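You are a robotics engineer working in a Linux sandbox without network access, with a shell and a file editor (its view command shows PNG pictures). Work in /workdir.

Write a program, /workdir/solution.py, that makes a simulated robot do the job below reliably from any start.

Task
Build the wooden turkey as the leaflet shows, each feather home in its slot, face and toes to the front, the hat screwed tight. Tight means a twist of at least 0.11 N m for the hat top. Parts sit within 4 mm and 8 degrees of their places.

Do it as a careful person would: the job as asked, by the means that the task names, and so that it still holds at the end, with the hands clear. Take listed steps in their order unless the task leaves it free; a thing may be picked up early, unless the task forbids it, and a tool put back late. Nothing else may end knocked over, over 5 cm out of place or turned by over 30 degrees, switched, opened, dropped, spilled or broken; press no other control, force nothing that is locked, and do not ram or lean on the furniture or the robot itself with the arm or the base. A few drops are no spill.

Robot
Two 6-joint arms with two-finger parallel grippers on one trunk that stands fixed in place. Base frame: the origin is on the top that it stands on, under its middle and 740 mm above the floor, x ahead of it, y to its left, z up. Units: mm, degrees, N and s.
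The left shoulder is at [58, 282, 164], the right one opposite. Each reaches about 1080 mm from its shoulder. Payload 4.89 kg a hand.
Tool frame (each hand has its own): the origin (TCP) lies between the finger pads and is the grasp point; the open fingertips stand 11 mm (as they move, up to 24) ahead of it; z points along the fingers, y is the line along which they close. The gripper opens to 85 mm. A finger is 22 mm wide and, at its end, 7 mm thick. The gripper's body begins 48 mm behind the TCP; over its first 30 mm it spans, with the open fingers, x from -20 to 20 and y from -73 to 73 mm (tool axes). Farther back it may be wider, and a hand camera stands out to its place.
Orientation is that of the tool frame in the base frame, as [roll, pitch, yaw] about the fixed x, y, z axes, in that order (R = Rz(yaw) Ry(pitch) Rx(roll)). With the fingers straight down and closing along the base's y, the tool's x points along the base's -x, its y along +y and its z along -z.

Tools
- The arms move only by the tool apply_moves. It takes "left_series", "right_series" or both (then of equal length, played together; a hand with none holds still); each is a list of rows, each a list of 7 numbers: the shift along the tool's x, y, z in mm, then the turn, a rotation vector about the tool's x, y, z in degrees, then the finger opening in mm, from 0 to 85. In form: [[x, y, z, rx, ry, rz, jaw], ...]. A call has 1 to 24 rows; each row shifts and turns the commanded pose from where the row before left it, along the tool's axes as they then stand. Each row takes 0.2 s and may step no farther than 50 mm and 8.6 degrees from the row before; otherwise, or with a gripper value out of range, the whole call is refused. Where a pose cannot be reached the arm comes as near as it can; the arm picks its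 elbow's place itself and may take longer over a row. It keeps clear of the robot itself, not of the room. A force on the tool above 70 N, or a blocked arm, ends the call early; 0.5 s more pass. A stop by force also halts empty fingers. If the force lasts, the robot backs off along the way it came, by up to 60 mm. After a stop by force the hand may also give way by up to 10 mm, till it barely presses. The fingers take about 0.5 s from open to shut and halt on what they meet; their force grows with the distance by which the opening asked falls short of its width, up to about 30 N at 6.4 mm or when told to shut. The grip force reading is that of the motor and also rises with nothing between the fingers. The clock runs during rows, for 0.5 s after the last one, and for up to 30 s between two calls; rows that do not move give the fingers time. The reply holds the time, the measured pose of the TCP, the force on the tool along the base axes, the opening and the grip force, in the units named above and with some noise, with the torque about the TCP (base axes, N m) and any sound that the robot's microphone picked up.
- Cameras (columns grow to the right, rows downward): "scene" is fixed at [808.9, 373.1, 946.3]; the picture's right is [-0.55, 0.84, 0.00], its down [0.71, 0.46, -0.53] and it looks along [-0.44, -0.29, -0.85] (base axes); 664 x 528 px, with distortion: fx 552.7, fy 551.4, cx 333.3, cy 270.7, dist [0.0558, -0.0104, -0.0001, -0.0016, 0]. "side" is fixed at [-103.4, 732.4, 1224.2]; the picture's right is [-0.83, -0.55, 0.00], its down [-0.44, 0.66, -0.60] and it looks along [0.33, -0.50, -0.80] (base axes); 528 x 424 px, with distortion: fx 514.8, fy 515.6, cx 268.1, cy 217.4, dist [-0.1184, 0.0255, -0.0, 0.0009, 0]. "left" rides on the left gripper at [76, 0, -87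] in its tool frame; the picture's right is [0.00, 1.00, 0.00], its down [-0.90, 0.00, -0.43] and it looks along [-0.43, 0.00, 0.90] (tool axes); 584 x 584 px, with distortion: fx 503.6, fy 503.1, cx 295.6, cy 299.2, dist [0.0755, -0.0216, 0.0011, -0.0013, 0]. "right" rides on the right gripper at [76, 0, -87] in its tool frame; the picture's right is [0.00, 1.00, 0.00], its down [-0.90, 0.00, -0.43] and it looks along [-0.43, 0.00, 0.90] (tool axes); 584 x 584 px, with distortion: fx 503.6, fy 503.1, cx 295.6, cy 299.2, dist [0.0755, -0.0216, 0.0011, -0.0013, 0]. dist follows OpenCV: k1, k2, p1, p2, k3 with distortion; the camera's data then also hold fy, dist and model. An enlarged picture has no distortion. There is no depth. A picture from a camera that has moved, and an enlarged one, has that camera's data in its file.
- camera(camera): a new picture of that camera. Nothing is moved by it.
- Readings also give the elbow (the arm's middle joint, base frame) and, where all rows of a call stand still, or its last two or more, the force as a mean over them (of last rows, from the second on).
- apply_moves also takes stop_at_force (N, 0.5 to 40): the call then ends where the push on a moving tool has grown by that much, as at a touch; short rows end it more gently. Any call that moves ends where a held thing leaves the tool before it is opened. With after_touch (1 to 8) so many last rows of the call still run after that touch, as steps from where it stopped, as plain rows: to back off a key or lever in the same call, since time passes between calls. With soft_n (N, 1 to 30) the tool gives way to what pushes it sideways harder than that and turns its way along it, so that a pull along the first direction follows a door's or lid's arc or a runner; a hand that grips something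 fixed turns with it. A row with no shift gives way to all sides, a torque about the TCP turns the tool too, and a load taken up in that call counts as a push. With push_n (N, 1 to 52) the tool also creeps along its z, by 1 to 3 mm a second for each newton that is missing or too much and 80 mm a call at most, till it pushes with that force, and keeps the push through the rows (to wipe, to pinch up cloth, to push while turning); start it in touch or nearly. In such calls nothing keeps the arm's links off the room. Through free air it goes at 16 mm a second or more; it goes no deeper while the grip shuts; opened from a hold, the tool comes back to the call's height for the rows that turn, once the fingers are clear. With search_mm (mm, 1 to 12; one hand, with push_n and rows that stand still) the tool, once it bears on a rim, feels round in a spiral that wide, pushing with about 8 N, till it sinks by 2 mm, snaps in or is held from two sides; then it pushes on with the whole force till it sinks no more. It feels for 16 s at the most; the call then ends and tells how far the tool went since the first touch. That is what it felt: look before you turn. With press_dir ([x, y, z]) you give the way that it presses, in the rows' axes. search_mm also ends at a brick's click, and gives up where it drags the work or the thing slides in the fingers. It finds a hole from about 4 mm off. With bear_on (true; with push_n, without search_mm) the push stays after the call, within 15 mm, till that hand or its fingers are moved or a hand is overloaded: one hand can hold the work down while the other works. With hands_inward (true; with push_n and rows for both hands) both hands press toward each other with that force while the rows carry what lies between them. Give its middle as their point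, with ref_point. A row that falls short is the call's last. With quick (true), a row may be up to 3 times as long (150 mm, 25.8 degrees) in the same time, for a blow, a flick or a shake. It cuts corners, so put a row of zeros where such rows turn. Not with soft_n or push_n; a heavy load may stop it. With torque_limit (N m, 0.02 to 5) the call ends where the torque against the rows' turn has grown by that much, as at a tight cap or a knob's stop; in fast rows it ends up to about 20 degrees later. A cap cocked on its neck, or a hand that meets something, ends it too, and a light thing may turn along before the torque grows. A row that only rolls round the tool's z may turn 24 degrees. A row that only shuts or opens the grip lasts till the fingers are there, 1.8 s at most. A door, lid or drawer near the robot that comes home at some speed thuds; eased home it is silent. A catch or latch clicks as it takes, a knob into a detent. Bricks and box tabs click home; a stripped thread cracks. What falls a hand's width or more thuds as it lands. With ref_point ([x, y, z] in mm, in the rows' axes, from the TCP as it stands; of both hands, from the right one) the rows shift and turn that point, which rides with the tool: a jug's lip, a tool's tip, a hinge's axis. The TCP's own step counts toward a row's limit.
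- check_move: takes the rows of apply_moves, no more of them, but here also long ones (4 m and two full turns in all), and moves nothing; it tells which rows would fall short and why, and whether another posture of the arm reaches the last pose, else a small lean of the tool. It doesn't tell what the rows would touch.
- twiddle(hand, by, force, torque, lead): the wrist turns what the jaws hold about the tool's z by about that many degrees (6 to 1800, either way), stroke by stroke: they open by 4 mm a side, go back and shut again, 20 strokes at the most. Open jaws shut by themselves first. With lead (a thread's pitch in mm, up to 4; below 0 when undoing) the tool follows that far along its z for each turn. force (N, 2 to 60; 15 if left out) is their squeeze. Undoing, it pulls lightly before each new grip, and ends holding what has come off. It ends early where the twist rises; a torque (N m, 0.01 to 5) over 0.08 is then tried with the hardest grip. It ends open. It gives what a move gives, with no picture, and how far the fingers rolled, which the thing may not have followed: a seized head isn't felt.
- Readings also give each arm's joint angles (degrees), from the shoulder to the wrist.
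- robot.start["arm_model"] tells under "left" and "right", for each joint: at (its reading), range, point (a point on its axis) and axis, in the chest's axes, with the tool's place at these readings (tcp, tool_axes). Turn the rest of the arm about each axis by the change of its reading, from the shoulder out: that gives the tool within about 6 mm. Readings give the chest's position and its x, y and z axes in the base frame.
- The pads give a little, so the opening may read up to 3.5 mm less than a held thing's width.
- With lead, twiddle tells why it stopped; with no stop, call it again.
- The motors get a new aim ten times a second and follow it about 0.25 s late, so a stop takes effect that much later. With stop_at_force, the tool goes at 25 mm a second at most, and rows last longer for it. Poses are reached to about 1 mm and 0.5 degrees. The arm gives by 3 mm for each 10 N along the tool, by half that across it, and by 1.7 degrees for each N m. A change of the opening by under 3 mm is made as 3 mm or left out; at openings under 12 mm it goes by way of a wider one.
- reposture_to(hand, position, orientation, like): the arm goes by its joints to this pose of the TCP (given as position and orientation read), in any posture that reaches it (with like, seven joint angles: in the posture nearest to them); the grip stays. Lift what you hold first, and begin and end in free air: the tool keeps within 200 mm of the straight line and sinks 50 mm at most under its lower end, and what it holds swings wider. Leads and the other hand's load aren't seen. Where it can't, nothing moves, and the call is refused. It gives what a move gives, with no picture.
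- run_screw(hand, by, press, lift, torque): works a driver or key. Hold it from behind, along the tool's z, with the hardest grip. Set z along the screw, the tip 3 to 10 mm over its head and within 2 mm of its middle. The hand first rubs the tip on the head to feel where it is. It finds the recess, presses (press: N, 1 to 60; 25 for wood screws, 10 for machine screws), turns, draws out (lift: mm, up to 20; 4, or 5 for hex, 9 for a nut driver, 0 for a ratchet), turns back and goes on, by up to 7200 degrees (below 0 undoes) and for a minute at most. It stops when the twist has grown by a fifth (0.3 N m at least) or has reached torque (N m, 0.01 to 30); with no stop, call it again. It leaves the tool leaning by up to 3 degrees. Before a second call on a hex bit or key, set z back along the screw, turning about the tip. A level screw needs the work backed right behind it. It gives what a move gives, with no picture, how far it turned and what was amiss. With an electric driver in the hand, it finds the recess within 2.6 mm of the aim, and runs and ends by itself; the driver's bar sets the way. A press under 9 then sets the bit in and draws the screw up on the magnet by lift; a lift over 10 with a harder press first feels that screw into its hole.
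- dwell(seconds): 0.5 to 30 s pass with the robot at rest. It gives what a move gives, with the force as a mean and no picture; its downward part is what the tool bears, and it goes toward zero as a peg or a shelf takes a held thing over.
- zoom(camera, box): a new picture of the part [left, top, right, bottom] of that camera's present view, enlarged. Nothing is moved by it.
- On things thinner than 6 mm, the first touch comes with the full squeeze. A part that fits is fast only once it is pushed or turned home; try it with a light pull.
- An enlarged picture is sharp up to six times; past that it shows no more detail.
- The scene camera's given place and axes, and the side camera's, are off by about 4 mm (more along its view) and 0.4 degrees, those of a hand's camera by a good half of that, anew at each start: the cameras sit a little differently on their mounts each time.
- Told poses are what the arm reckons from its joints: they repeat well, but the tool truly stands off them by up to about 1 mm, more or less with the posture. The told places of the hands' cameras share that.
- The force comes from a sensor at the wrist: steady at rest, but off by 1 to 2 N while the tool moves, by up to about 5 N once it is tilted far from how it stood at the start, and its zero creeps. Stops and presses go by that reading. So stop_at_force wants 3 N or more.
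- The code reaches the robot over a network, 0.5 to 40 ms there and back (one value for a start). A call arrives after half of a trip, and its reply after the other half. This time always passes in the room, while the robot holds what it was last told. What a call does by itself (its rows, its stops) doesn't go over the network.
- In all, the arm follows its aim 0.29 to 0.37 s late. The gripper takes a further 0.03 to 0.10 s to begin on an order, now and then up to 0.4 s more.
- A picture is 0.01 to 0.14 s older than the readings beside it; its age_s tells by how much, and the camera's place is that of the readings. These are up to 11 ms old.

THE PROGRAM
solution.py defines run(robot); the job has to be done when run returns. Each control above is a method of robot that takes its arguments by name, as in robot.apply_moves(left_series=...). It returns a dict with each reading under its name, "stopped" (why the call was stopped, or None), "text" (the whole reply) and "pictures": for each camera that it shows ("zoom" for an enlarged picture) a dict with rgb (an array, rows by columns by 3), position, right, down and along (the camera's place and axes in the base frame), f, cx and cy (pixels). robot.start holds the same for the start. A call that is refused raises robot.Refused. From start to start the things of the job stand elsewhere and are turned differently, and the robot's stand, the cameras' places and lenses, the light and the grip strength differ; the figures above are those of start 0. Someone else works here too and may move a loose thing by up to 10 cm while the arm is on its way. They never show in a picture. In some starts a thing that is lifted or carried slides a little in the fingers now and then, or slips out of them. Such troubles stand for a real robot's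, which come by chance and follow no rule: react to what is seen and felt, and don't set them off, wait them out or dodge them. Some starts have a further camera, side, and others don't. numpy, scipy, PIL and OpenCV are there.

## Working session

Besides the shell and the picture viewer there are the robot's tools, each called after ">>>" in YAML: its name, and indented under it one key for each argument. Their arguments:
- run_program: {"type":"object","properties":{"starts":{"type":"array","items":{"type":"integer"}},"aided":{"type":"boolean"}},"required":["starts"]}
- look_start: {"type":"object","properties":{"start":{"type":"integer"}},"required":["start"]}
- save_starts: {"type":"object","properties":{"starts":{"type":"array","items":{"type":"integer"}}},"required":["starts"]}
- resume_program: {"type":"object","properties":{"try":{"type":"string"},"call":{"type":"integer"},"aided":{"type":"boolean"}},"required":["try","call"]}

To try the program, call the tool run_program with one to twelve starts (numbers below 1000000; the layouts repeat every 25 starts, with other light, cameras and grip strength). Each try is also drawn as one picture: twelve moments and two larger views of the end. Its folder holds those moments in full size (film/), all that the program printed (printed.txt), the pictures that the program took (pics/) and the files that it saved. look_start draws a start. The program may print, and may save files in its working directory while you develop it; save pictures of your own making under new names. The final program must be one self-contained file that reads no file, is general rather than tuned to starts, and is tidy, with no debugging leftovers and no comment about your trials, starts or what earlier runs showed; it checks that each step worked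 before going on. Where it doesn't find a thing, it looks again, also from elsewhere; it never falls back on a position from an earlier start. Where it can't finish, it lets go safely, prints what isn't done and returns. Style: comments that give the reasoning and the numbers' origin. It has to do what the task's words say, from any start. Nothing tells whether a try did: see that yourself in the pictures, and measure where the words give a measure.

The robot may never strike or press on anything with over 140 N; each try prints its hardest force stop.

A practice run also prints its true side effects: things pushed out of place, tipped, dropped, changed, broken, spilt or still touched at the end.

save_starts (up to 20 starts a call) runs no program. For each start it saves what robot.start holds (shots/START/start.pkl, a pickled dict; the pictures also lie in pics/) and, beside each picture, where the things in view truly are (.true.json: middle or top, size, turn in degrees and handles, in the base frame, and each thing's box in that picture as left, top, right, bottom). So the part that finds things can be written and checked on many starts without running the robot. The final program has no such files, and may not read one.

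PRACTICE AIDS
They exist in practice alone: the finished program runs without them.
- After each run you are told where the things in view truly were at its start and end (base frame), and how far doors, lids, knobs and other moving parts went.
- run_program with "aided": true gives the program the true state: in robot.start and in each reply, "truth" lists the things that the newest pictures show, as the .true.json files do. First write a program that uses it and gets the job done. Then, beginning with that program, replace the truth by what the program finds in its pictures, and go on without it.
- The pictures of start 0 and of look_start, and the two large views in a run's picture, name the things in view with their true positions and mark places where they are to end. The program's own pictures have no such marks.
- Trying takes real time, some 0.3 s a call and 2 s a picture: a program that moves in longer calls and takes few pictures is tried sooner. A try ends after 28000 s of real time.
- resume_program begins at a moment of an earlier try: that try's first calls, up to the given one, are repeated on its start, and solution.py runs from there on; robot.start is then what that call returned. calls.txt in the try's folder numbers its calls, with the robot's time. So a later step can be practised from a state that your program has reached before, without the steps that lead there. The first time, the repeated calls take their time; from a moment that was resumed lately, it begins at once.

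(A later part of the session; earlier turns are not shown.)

View /workdir/v/a.png

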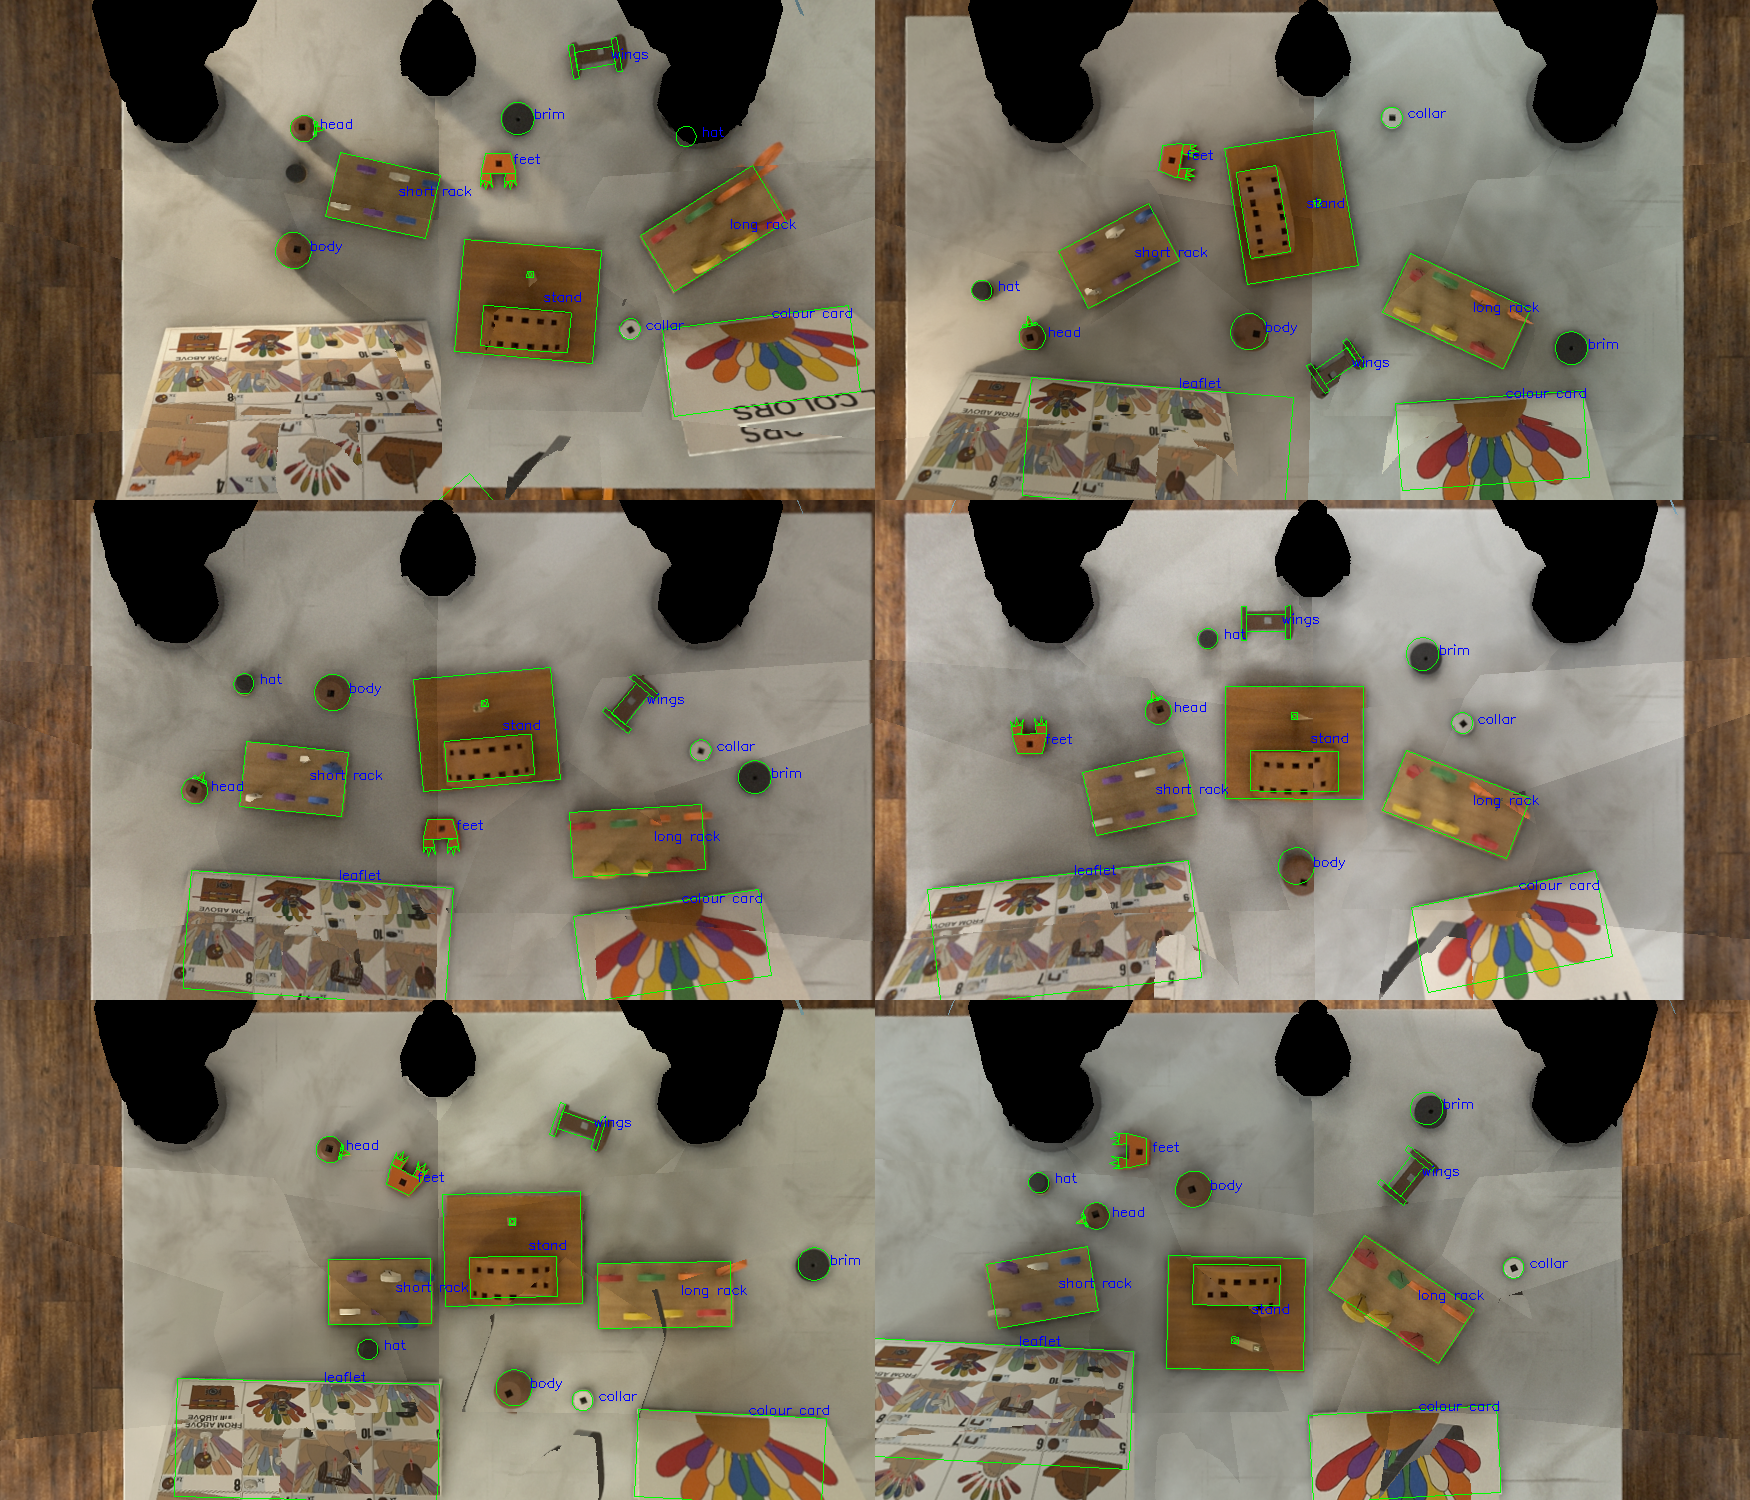

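```bash
cd /workdir && wc -l src/*.py && cat src/a_head.py src/b_kin.py src/c_shapes.py
```

```text
   77 src/a_head.py
   90 src/b_kin.py
  109 src/c_shapes.py
  144 src/d_things.py
   90 src/d_z_robot.py
  210 src/e_vision.py
  151 src/f_search.py
  871 total
"""Builds the wooden turkey."""
import math
from dataclasses import dataclass, field
from functools import lru_cache

import cv2
import numpy as np
from scipy.optimize import linear_sum_assignment
from scipy.spatial import ConvexHull
from scipy.spatial.transform import Rotation


# ---------------------------------------------------------------- poses
# A pose is a 4 x 4 matrix; lengths are in mm and angles in degrees.

X, Y, Z = np.eye(3)


def shift(x=0.0, y=0.0, z=0.0):
    pose = np.eye(4)
    pose[:3, 3] = x, y, z
    return pose


def turn(x=0.0, y=0.0, z=0.0):
    """The turn by a rotation vector."""
    pose = np.eye(4)
    pose[:3, :3] = cv2.Rodrigues(np.radians([float(x), float(y), float(z)]))[0]
    return pose


def inv(pose):
    out = np.eye(4)
    out[:3, :3] = pose[:3, :3].T
    out[:3, 3] = -pose[:3, :3].T @ pose[:3, 3]
    return out


def apply(pose, points):
    return np.asarray(points, float) @ pose[:3, :3].T + pose[:3, 3]


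def placed(poses, points):
    """The points under each of n poses: (n, points, 3)."""
    return np.asarray(points, float) @ poses[:, :3, :3].transpose(0, 2, 1) + poses[:, None, :3, 3]


def step_between(a, b):
    """Shift and rotation vector that lead from pose a to pose b, in a's axes."""
    rel = inv(a) @ b
    return np.r_[rel[:3, 3], Rotation.from_matrix(rel[:3, :3]).as_rotvec(degrees=True)]


def stepped(step):
    return shift(*step[:3]) @ turn(*step[3:])


def gap(a, b):
    """Distance and angle between two poses."""
    step = step_between(a, b)
    return np.linalg.norm(step[:3]), np.linalg.norm(step[3:])


def on_table(x, y, yaw=0.0, z=0.0):
    return shift(x, y, z) @ turn(z=yaw)


def yaw_of(pose):
    return math.degrees(math.atan2(pose[1, 0], pose[0, 0]))


def unit(v):
    v = np.asarray(v, float)
    return v / np.maximum(np.linalg.norm(v, axis=-1, keepdims=True), 1e-9)


DOWN = turn(y=180)  # the tool with its fingers straight down


# ---------------------------------------------------------------- arms
# The link lengths are read off robot.start["arm_model"]. The right arm is the left one's
# mirror image. Joint vectors leave out the third joint, which is locked.

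HANDS = ("left", "right")
MIRROR = np.diag([1.0, -1.0, 1.0, 1.0])
BASE = np.array([60.0, 420.0, 164.0])
UPPER_ARM, FOREARM, WRIST_LINK, TOOL_LENGTH = 425.0, 392.0, 100.0, 242.0
SHOULDER_OUT, ELBOW_IN, WRIST_OUT = 138.0, 131.0, 127.0
# The joints' ranges less a margin; the elbow and the wrist also stay off their
# stretched postures, where small steps of the tool need large ones of the joints.
JOINT_LOW = np.array([-165.0, -90.0, 14.0, -62.0, 14.0, -171.0])
JOINT_HIGH = np.array([165.0, 108.0, 160.0, 268.0, 166.0, 171.0])
CAMERA_AT = np.array([76.0, 0.0, -87.0])  # the hand camera in the tool frame
CAMERA_LEAN = 25.5  # its view leans toward the fingers by this angle


def other(hand):
    return HANDS[hand == "left"]


def turns_about(axis, angles):
    return Rotation.from_rotvec(np.outer(angles, axis), degrees=True).as_matrix()


def forward(hand, joints):
    """For n joint vectors: the 8 points from base to TCP (n, 8, 3) and the tool's poses."""
    q = np.atleast_2d(joints)
    column = turns_about(Z, -q[:, 0])
    upper = column @ turns_about(Y, q[:, 1])
    fore = upper @ turns_about(Y, q[:, 2])
    wrist = fore @ turns_about(Y, -q[:, 3])
    tool = wrist @ turns_about(X, q[:, 4] - 90) @ turns_about(Z, q[:, 5]) @ DOWN[:3, :3]
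    side = column[:, :, 1]
    links = [np.tile(BASE, (len(q), 1)), -SHOULDER_OUT * side, UPPER_ARM * upper[:, :, 2],
             ELBOW_IN * side, FOREARM * fore[:, :, 2], -WRIST_OUT * side,
             WRIST_LINK * wrist[:, :, 0], TOOL_LENGTH * tool[:, :, 2]]
    points = np.cumsum(np.stack(links, 1), 1)
    poses = np.tile(np.eye(4), (len(q), 1, 1))
    poses[:, :3, :3], poses[:, :3, 3] = tool, points[:, -1]
    if hand == "right":
        return points * [1, -1, 1], MIRROR @ poses @ MIRROR
    return points, poses


def inverse(hand, pose):
    """The joints for a tool pose, with elbow and wrist as at the start; None if out of reach."""
    if hand == "right":
        pose = MIRROR @ pose @ MIRROR
    wrist = pose[:3, 3] - TOOL_LENGTH * pose[:3, 2] - BASE
    offset = SHOULDER_OUT - ELBOW_IN + WRIST_OUT
    ahead = wrist[0] ** 2 + wrist[1] ** 2 - offset ** 2
    if ahead < 60 ** 2:
        return None
    ahead = math.sqrt(ahead)
    heading = math.atan2(wrist[1], wrist[0]) + math.atan2(offset, ahead)
    rest = turn(z=-math.degrees(heading)) @ pose @ DOWN
    pitch = math.atan2(rest[0, 2], rest[2, 2])
    x, z = ahead - WRIST_LINK * math.cos(pitch), wrist[2] + WRIST_LINK * math.sin(pitch)
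    bend = (x * x + z * z - UPPER_ARM ** 2 - FOREARM ** 2) / (2 * UPPER_ARM * FOREARM)
    if abs(bend) > 1:
        return None
    elbow = math.acos(bend)
    shoulder = math.atan2(x, z) - math.atan2(FOREARM * math.sin(elbow), UPPER_ARM + FOREARM * bend)
    q = np.degrees([-heading, shoulder, elbow, shoulder + elbow - pitch,
                    math.acos(np.clip(rest[1, 2], -1, 1)), math.atan2(rest[1, 0], rest[1, 1])])
    return q if np.all(q >= JOINT_LOW) and np.all(q <= JOINT_HIGH) else None


def aimed_at(target, distance, heading, lean):
    """The tool pose whose camera sees target from that distance.

    The view leans from straight down by lean, toward the direction heading."""
    pose = turn(z=heading) @ turn(y=CAMERA_LEAN - lean) @ DOWN
    along = pose[:3, :3] @ turn(y=-CAMERA_LEAN)[:3, 2]
    pose[:3, 3] = np.asarray(target) - distance * along - pose[:3, :3] @ CAMERA_AT
    return pose


def looking(eye, target, heading):
    """The tool pose with the camera at eye, aimed at target, the picture's foot toward heading."""
    along = unit(np.subtract(target, eye))
    right = unit(np.cross(turn(z=heading)[:3, 0], along))
    pose = np.eye(4)
    pose[:3, :3] = np.c_[np.cross(right, along), right, along]
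    pose = pose @ turn(y=CAMERA_LEAN)
    pose[:3, 3] = eye - pose[:3, :3] @ CAMERA_AT
    return pose


# ---------------------------------------------------------------- shapes

class Shape:
    """A rigid thing as convex solids, with sample points along all edges that a camera may see.

    marks are closed lines that lie on a face (rims of holes), each with that face's normal."""

    def __init__(self, solids, marks=(), pitch=2.0):
        hulls = [ConvexHull(np.asarray(solid, float)) for solid in solids]
        self.marks = list(marks)
        self.corners = [hull.points[hull.vertices] for hull in hulls]
        self.planes = [np.unique(hull.equations.round(5), axis=0) for hull in hulls]
        everything = np.vstack(self.corners)
        self.low, self.high = everything.min(0), everything.max(0)
        self.middle = (self.low + self.high) / 2
        self.radius = np.linalg.norm(everything - self.middle, axis=1).max()
        samples = []
        for index, hull in enumerate(hulls):
            rows = np.vstack([self.along(*edge, pitch) for edge in self.hull_edges(hull)])
            for planes in self.planes[:index] + self.planes[index + 1:]:  # seams are no edges
                rows = rows[(rows[:, :3] @ planes[:, :3].T + planes[:, 3]).max(1) > 0.3]
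            samples.append(rows)
        for loop, normal in marks:
            samples += [self.along(a, b, normal, normal, min(pitch, 1.5))
                        for a, b in zip(loop, np.roll(loop, -1, 0))]
        samples = np.vstack(samples)
        self.points, self.tangents, self.normal_a, self.normal_b = np.split(samples[:, :12], 4, 1)
        self.length = samples[:, 12]
        bend = np.sum(self.normal_a * self.normal_b, 1)
        self.is_mark, self.is_crease = bend > 0.999999, bend < 0.8

    @staticmethod
    def hull_edges(hull):
        normals = hull.equations[:, :3]
        for face, (corners, neighbours) in enumerate(zip(hull.simplices, hull.neighbors)):
            for k, neighbour in enumerate(neighbours):
                if neighbour > face and normals[face] @ normals[neighbour] < 0.9999:
                    a, b = hull.points[np.delete(corners, k)]
                    yield a, b, normals[face], normals[neighbour]

    @staticmethod
    def along(a, b, normal_a, normal_b, pitch):
        length = np.linalg.norm(b - a)
        count = max(1, round(length / pitch))
        points = a + np.outer((np.arange(count) + 0.5) / count, b - a)
        return np.c_[points, np.tile(np.r_[(b - a) / length, normal_a, normal_b, length / count], (count, 1))]

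    def inner_points(self, count=60):
        """Points spread through the solids and up to 2.5 mm from their faces."""
        points = np.random.default_rng(0).uniform(self.low, self.high, (200 * count, 3))
        return points[self.distance(points) < -2.5][:count]

    def distance(self, points):
        """About how far points lie outside; never more than they truly do."""
        return np.min([(points @ planes[:, :3].T + planes[:, 3]).max(1) for planes in self.planes], 0)

    def hides(self, eye, points):
        """Which of the points lie behind this shape as seen from eye (both in its frame)."""
        rays = points - eye
        reach = np.linalg.norm(rays, axis=1)
        rays = rays / reach[:, None]
        toward = self.middle - eye
        near = np.flatnonzero((toward @ toward - (rays @ toward) ** 2 < self.radius ** 2))
        hidden = np.zeros(len(points), bool)
        for planes in self.planes if len(near) else ():
            slope = rays[near] @ planes[:, :3].T
            # The solids are shrunk a little, so that they do not hide their own outline.
            cut = -(planes[:, :3] @ eye + planes[:, 3] + 0.15) / np.where(abs(slope) < 1e-9, 1e-9, slope)
            enter = np.where(slope < 0, cut, 0).max(1)
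            leave = np.where(slope >= 0, cut, np.inf).min(1)
            hidden[near] |= enter < np.minimum(leave, reach[near])
        return hidden


def block(x, y, z):
    """The corners of a box, given its ranges."""
    return np.array([(a, b, c) for a in x for b in y for c in z], float)


def slab(outline, axis, faces):
    """A flat outline, drawn out along one axis between two faces."""
    return np.vstack([np.insert(np.asarray(outline, float), axis, face, 1) for face in faces])


def ring(radius, z, count=36):
    angles = np.arange(count) * 2 * np.pi / count
    return np.c_[radius * np.cos(angles), radius * np.sin(angles), np.full(count, z)]


def lathed(profile, count=36):
    return np.vstack([ring(radius, z, count) for radius, z in profile])


def barrel(radius, end_radius, height):
    """The profile of an ellipsoid with flat ends."""
    return [(math.sqrt(radius ** 2 - (radius ** 2 - end_radius ** 2) * t * t), (t + 1) * height / 2)
            for t in (-1, -0.82, -0.6, -0.33, 0, 0.33, 0.6, 0.82, 1)]


def opening(pose, x, y):
    """The rim of an x by y hole in the face that pose's z stands on."""
    return apply(pose, np.array([(-x, -y, 0), (x, -y, 0), (x, y, 0), (-x, y, 0)]) / 2), pose[:3, 2]


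def mirrored(half):
    """A whole outline from its half at x > 0."""
    return [(sign * x, y) for x, y in half for sign in (-1, 1)]
```

```bash
cd /workdir && cat src/d_things.py src/d_z_robot.py
```

```text
# ---------------------------------------------------------------- the kit
# All sizes were measured in enlarged pictures of the parts.

BASE_TOP, HUB_RADIUS, POST_Y, SHOULDER_TOP, STUD_TOP = 20.0, 70.0, -43.0, 142.0, 163.0
BACK_ROW, FRONT_ROW = 63.0, 27.0
QUILL, SLOT_DEPTH = 31.0, 22.0
RACK_TOP, RACK_FLOOR = 25.0, 7.0
HOLE = 10.8  # the square holes; the post is 10 mm wide


def slot_pose(row, angle):
    """A slot's mouth in the stand's frame (x across, y to the back); its z points out of it."""
    return shift(0, row, BASE_TOP) @ turn(y=angle) @ shift(z=HUB_RADIUS)


def stand_shape():
    base = np.vstack([block((-110, 110), (-90, 90), (1.5, BASE_TOP - 1.5)),
                      block((-108.5, 108.5), (-88.5, 88.5), (0, BASE_TOP))])
    arc = [slot_pose(0, angle)[[0, 2], 3] for angle in range(-90, 91, 5)]
    post = block((-5, 5), (POST_Y - 5, POST_Y + 5), (BASE_TOP, SHOULDER_TOP))
    stud = lathed([(2.9, SHOULDER_TOP), (2.9, STUD_TOP - 1), (1.9, STUD_TOP)], 12) + [0, POST_Y, 0]
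    slots = [opening(slot_pose(row, angle) @ shift(z=-0.1), 10.4, 8.4)
             for row, last in ((BACK_ROW, 54), (FRONT_ROW, 45)) for angle in range(-last, last + 1, 18)]
    return Shape([base, slab(arc, 1, (13, 77)), post, stud], slots, pitch=3.0)


def feather_shape(length, width):
    """Its origin is the quill's tip, z runs up the feather and y through it."""
    blade = [(5 + (width / 2 - 5) * wide if wide > 0 else 2, QUILL + (length - QUILL) * up)
             for up, wide in ((0.16, 0.32), (0.4, 0.71), (0.55, 0.91), (0.71, 1), (0.81, 0.96),
                              (0.9, 0.68), (0.97, 0.27), (1, 0))]
    quill = [(3.5, 0), (5, 1.5), (5, QUILL)]
    return Shape([slab(mirrored(half), 1, (-4, 4)) for half in (blade + quill[2:], quill)])


def rack_shape(length, places):
    holes = [opening(shift(x, y, RACK_TOP), 11, 9) for x, y in places]
    return Shape([block((-length / 2, length / 2), (-52, 52), (0, RACK_TOP))], holes, pitch=3.0)


def square_holes(height, under=0.0):
    return [opening(shift(z=height), HOLE, HOLE), opening(shift(z=under) @ turn(x=180), HOLE, HOLE)]


# The parts for the post have their origin on the hole's axis in their lowest face, and
# their front toward -y, as they sit on the stand.

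def feet_shape():
    pieces = [mirrored([(20, 16), (27, -12), (27.3, -16)])]
    for side in (-1, 1):
        pieces += [[(side * x, y) for x, y in piece] for piece in (
            [(12, -16), (27.3, -16), (28.3, -28), (10.5, -29)], [(23, -28), (28.3, -28), (28.8, -36.5)],
            [(16, -28.7), (23, -28.3), (20, -42.5)], [(10.5, -29), (16, -28.7), (9.2, -39.5)])]
    return Shape([slab(piece, 2, (0, 10)) for piece in pieces], square_holes(10), pitch=1.5)


def wings_shape():
    outline = mirrored([(14, 48), (24, 36), (27, 20), (20, 0)])
    plates = [slab(outline, 0, (side * 31, side * 39)) for side in (-1, 1)]
    return Shape([block((-31, 31), (-14, 14), (40, 48))] + plates, square_holes(48, 40))


def head_shape():
    beak = apply(shift(0, -18, 17) @ turn(x=90), lathed([(5.7, 0), (0.6, 15)], 8))
    eyes = [apply(shift(side * 7.7, -18, 26) @ turn(x=90), lathed([(4.4, -0.5), (4.4, 1.5), (2.5, 3.3)], 8))
            for side in (-1, 1)]
    return Shape([lathed(barrel(21, 12, 36)), beak] + eyes, square_holes(36), pitch=1.5)


def on_card(spots):
    """Points of a card's print (to the right of its middle, up from its foot); it leans by 30."""
    return np.array([(up / 2, -right, 2 + 0.866 * up) for right, up in spots])


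def card_shape(width, height):
    face = on_card([(right, up) for right in (-width / 2, width / 2) for up in (0, height)])
    return Shape([np.vstack([face, face + [2, 0, -1]])], pitch=6.0)


# Colours are logarithms relative to the grey table top: brightness, red over green and green
# over blue. They are means over many pictures, in which the table stands for white.
COLOURS = {
    "oak": (-0.68, 0.40, 0.54), "pine": (-0.50, 0.23, 0.37), "brown": (-0.79, 0.29, 0.20),
    "dark brown": (-0.90, 0.18, 0.11), "black": (-1.08, 0.01, -0.02), "white": (0.08, 0.03, 0.03),
    "hole": (-1.2, 0.03, 0.05), "beak": (-0.45, 0.16, 0.62), "feet": (-0.54, 0.65, 0.65),
    "paper": (0.12, 0.02, 0.03), "printed oak": (-1.0, 0.37, 0.31), "printed pine": (-0.25, 0.19, 0.22),
    "red": (-0.65, 0.90, 0.08), "orange": (-0.41, 0.62, 0.58), "yellow": (-0.30, 0.20, 1.03),
    "green": (-0.62, -0.42, 0.48), "purple": (-0.55, 0.35, -0.53), "cream": (0.08, 0.05, 0.12),
    "blue": (-0.57, -0.28, -0.47)}


@dataclass(eq=False)
class Kind:
    """What a thing looks like."""
    name: str
    shape: Shape
    patches: list  # (colour, points that show it); the first one leads the search
    blob: tuple  # radii of a disc that this colour fills and of a ring that it leaves free
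    period: int = 360  # it looks the same again after this turn about its z
    bulk: Shape = None  # the room that it takes, where that is more than its shape


def plain_kind(name, shape, colour, blob, period=360, extra=()):
    return Kind(name, shape, [(colour, shape.inner_points())] + list(extra), blob, period)


def card_kind(name, width, height, patches, blob):
    shape = card_shape(width, height)
    margin = [(side * (width / 2 - 5), up) for side in (-1, 1) for up in range(15, height, 30)]
    foot = block((0, 0.62 * height), (-width / 2, width / 2), (0, 3))  # under its struts
    return Kind(name, shape, [(colour, on_card(spots)) for colour, spots in patches + [("paper", margin)]],
                blob, bulk=Shape([np.vstack([shape.corners[0], foot])], pitch=50.0))


LONG_PLACES = [(x, -32) for x in (-84, -28, 28, 84)] + [(x, 32) for x in (-56, 0, 56)]
SHORT_PLACES = [(x, -32) for x in (-60, -12, 36)] + [(x, 32) for x in (-36, 12, 60)]
LONG_SHAPE, SHORT_SHAPE = feather_shape(135, 36), feather_shape(88, 28)

STAND = plain_kind("stand", stand_shape(), "oak", (75, 150))
LONG_RACK = plain_kind("long rack", rack_shape(212, LONG_PLACES), "pine", (50, 120))
SHORT_RACK = plain_kind("short rack", rack_shape(164, SHORT_PLACES), "pine", (50, 100), 180)
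LEAFLET = card_kind("leaflet", 420, 305, [
    ("printed oak", [(right, up) for right in (126, 138, 172, 182) for up in (23, 35, 46)]),
    ("printed oak", [(-180, 203), (-150, 197), (-125, 207), (-140, 228), (20, 26), (60, 20), (80, 30)]),
    ("printed pine", [(-185, 105), (-120, 110), (-130, 122), (-90, 105), (20, 105)])], (16, 50))
COLOUR_CARD = card_kind("colour card", 300, 225, [
    ("oak", [(-45, 18), (45, 18), (0, 15), (0, 35), (0, 62), (-30, 48), (30, 48)]),
    ("red", [(-110, 98), (110, 98), (-97, 88), (97, 88)]), ("green", [(0, 145), (0, 165)]),
    ("yellow", [(-44, 152), (44, 152)]), ("blue", [(-15, 115), (15, 115)])], (20, 75))

FEET = plain_kind("feet", feet_shape(), "feet", (20, 42))
BODY = plain_kind("body", Shape([lathed(barrel(29, 18, 56))], square_holes(56)), "brown", (23, 40), 90)
WINGS = plain_kind("wings", wings_shape(), "dark brown", (22, 55), 180)
COLLAR = Kind("collar", Shape([lathed([(15.3, 0), (16.5, 1.2), (16.5, 10.8), (15.3, 12)])], square_holes(12)),
              [("hole", np.vstack([ring(2, 12, 4)])), ("white", ring(11.5, 12, 12))], (4, 11), 90)
HEAD = plain_kind("head", head_shape(), "brown", (16, 31),
                  extra=[("beak", np.array([(0, -24, 17), (0, -27, 17)]))])
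BRIM = plain_kind("brim", Shape([lathed([(26, 0), (26, 6)])], [(ring(3.4, 6, 12), Z), (ring(3.4, 0, 12), -Z)]),
                  "black", (22, 33), 1)
HAT = Kind("hat", Shape([lathed([(16, 0), (13, 26)])]), [("black", lathed([(9, 16), (9, 24), (3, 22)], 8))],
           (11, 25), 1)
POST_PARTS = (FEET, BODY, WINGS, COLLAR, HEAD, BRIM, HAT)


# ---------------------------------------------------------------- the robot's own bulk

def finger_reach(opening):
    """How far the fingertips stand ahead of the TCP: they swing on links 57.5 mm long."""
    return math.sqrt(57.5 ** 2 - (opening / 2 - 5.5) ** 2) - 33


def pad_solids(opening):
    tip = finger_reach(opening)
    half = [(8 + 3 * math.cos(a), tip - 3 + 3 * math.sin(a)) for a in np.radians([0, 30, 60, 90])]
    outline = mirrored(half + [(11, tip - 37.5)])
    return [slab(outline, 1, (side * opening / 2, side * (opening / 2 + 6.3))) for side in (-1, 1)]


def link(a, b, radius):
    """The outline of a bar between two pins."""
    return np.vstack([ring(radius, 0, 8)[:, :2] + pin for pin in (a, b)])


@lru_cache(None)
def gripper_solids(opening):
    """The gripper in the tool frame; the linkage was measured in pictures of one hand by the other."""
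    pad, tip = opening / 2, finger_reach(opening)
    swing = math.radians(40) - math.asin((pad - 5.5) / 57.5)
    crank = np.array([30.6, -83.5]) + 31.7 * np.array([math.cos(swing - 0.12), math.sin(swing - 0.12)])
    knuckle, heel = (pad + 7.5, tip - 44.5), (pad + 25.5, tip - 51)
    finger = [([(pad + 6, tip - 6), (pad + 10.5, tip - 6), (pad + 13.5, tip - 12), (pad + 14, tip - 44),
                (pad + 2, tip - 44)], 7.5),
              (link(knuckle, heel, 7), 13.5), (link(knuckle, (13.2, -77.5), 6), 19),
              (link(heel, crank, 7), 13.5), (link(crank, (30.6, -83.5), 7), 13.5)]
    solids = pad_solids(opening) + [slab(np.multiply(outline, (side, 1)), 0, (-half, half))
                                    for outline, half in finger for side in (-1, 1)]
    palm = np.vstack([block((-19, 19), (-15, 15), (-48, -48)), block((-20, 20), (-37, 37), (-78, -78))])
    housing = np.vstack([block((-20, 20), (-37, 37), (-78, -78)), lathed([(40, -96), (40, -150)], 12)])
    camera = apply(shift(*CAMERA_AT) @ turn(y=-CAMERA_LEAN), block((-16, 16), (-16, 16), (-32, 1)))
    return solids + [palm, housing, camera, block((30, 82), (-12, 12), (-128, -104)),
                     block((-59, -30), (-18, 18), (-129, -84))]


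def surface_points(solids, pitch):
    """Points over the faces of convex solids, about one in each cell of a grid with that pitch."""
    points = []
    for solid in solids:
        for a, b, c in solid[ConvexHull(solid).simplices]:
            count = math.ceil(max(np.linalg.norm([a - b, b - c, c - a], axis=1)) / pitch * 1.5)
            i, j = np.tril_indices(count + 1)
            points.append(a + np.outer(i / count, b - a) + np.outer(j / count, c - b))
    points = np.vstack(solids + points)  # the corners come first, so they are kept
    return points[np.unique(np.floor(points / pitch), axis=0, return_index=True)[1]]


@lru_cache(None)
def gripper_points(opening, pitch):
    return surface_points(gripper_solids(opening), pitch)


def beads(a, b, radius, count):
    """Balls (x, y, z, radius) in a row from a to b, for any number of postures."""
    share = np.linspace(0, 1, count)[:, None]
    middles = np.asarray(a, float)[..., None, :] * (1 - share) + np.asarray(b, float)[..., None, :] * share
    return np.concatenate([middles, np.full(middles.shape[:-1] + (1,), float(radius))], -1)


def arm_balls(hand, joints):
    """Balls that hold the arm from its shoulder to its flange, (n, balls, 4), and the tool's poses."""
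    points, tools = forward(hand, joints)
    base, shoulder, elbow, inner_elbow, wrist_1, wrist_2, wrist_3, tcp = points.transpose(1, 0, 2)
    side, down, ahead = unit(shoulder - base), unit(wrist_3 - wrist_2), tools[:, :3, 2]
    return np.concatenate([
        beads(base, shoulder + 18 * side, 66, 5), beads(shoulder, elbow, 54, 12)[:, 1:],
        beads(elbow + 18 * side, inner_elbow, 63, 5), beads(inner_elbow, wrist_1, 45, 12)[:, 1:],
        beads(wrist_1 - 22 * side, wrist_2, 45, 5), beads(wrist_2 - 25 * down, wrist_3, 45, 5),
        beads(wrist_3 - 25 * ahead, tcp - 135 * ahead, 45, 5)], 1), tools


def hand_balls(tools):
    """Balls that hold the open gripper and its camera, for keeping off the robot itself."""
    local = np.array([(0, 0, -100, 58), (0, 40, -55, 42), (0, -40, -55, 42), (0, 40, -5, 26),
                      (0, -40, -5, 26), (0, 0, 0, 28), (80, 0, -103, 30)], float)
    middles = placed(tools, local[:, :3])
    return np.concatenate([middles, np.broadcast_to(local[:, 3:], middles.shape[:2] + (1,))], -1)


# The mast between the arms with its foot, clamp and head, and the arms' pedestals.
MAST = np.vstack([beads((0, 0, 15), (0, 0, 60), 58, 3), beads((-115, 0, 112), (72, 0, 112), 38, 9),
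                  beads((0, 0, 130), (-165, 0, 900), 26, 32), [(-130, 0, 860, 90)]])
PEDESTALS = {hand: beads(BASE * (1, side, 0), BASE * (1, side, 0.75), 72, 4)
             for hand, side in zip(HANDS, (1, -1))}
```

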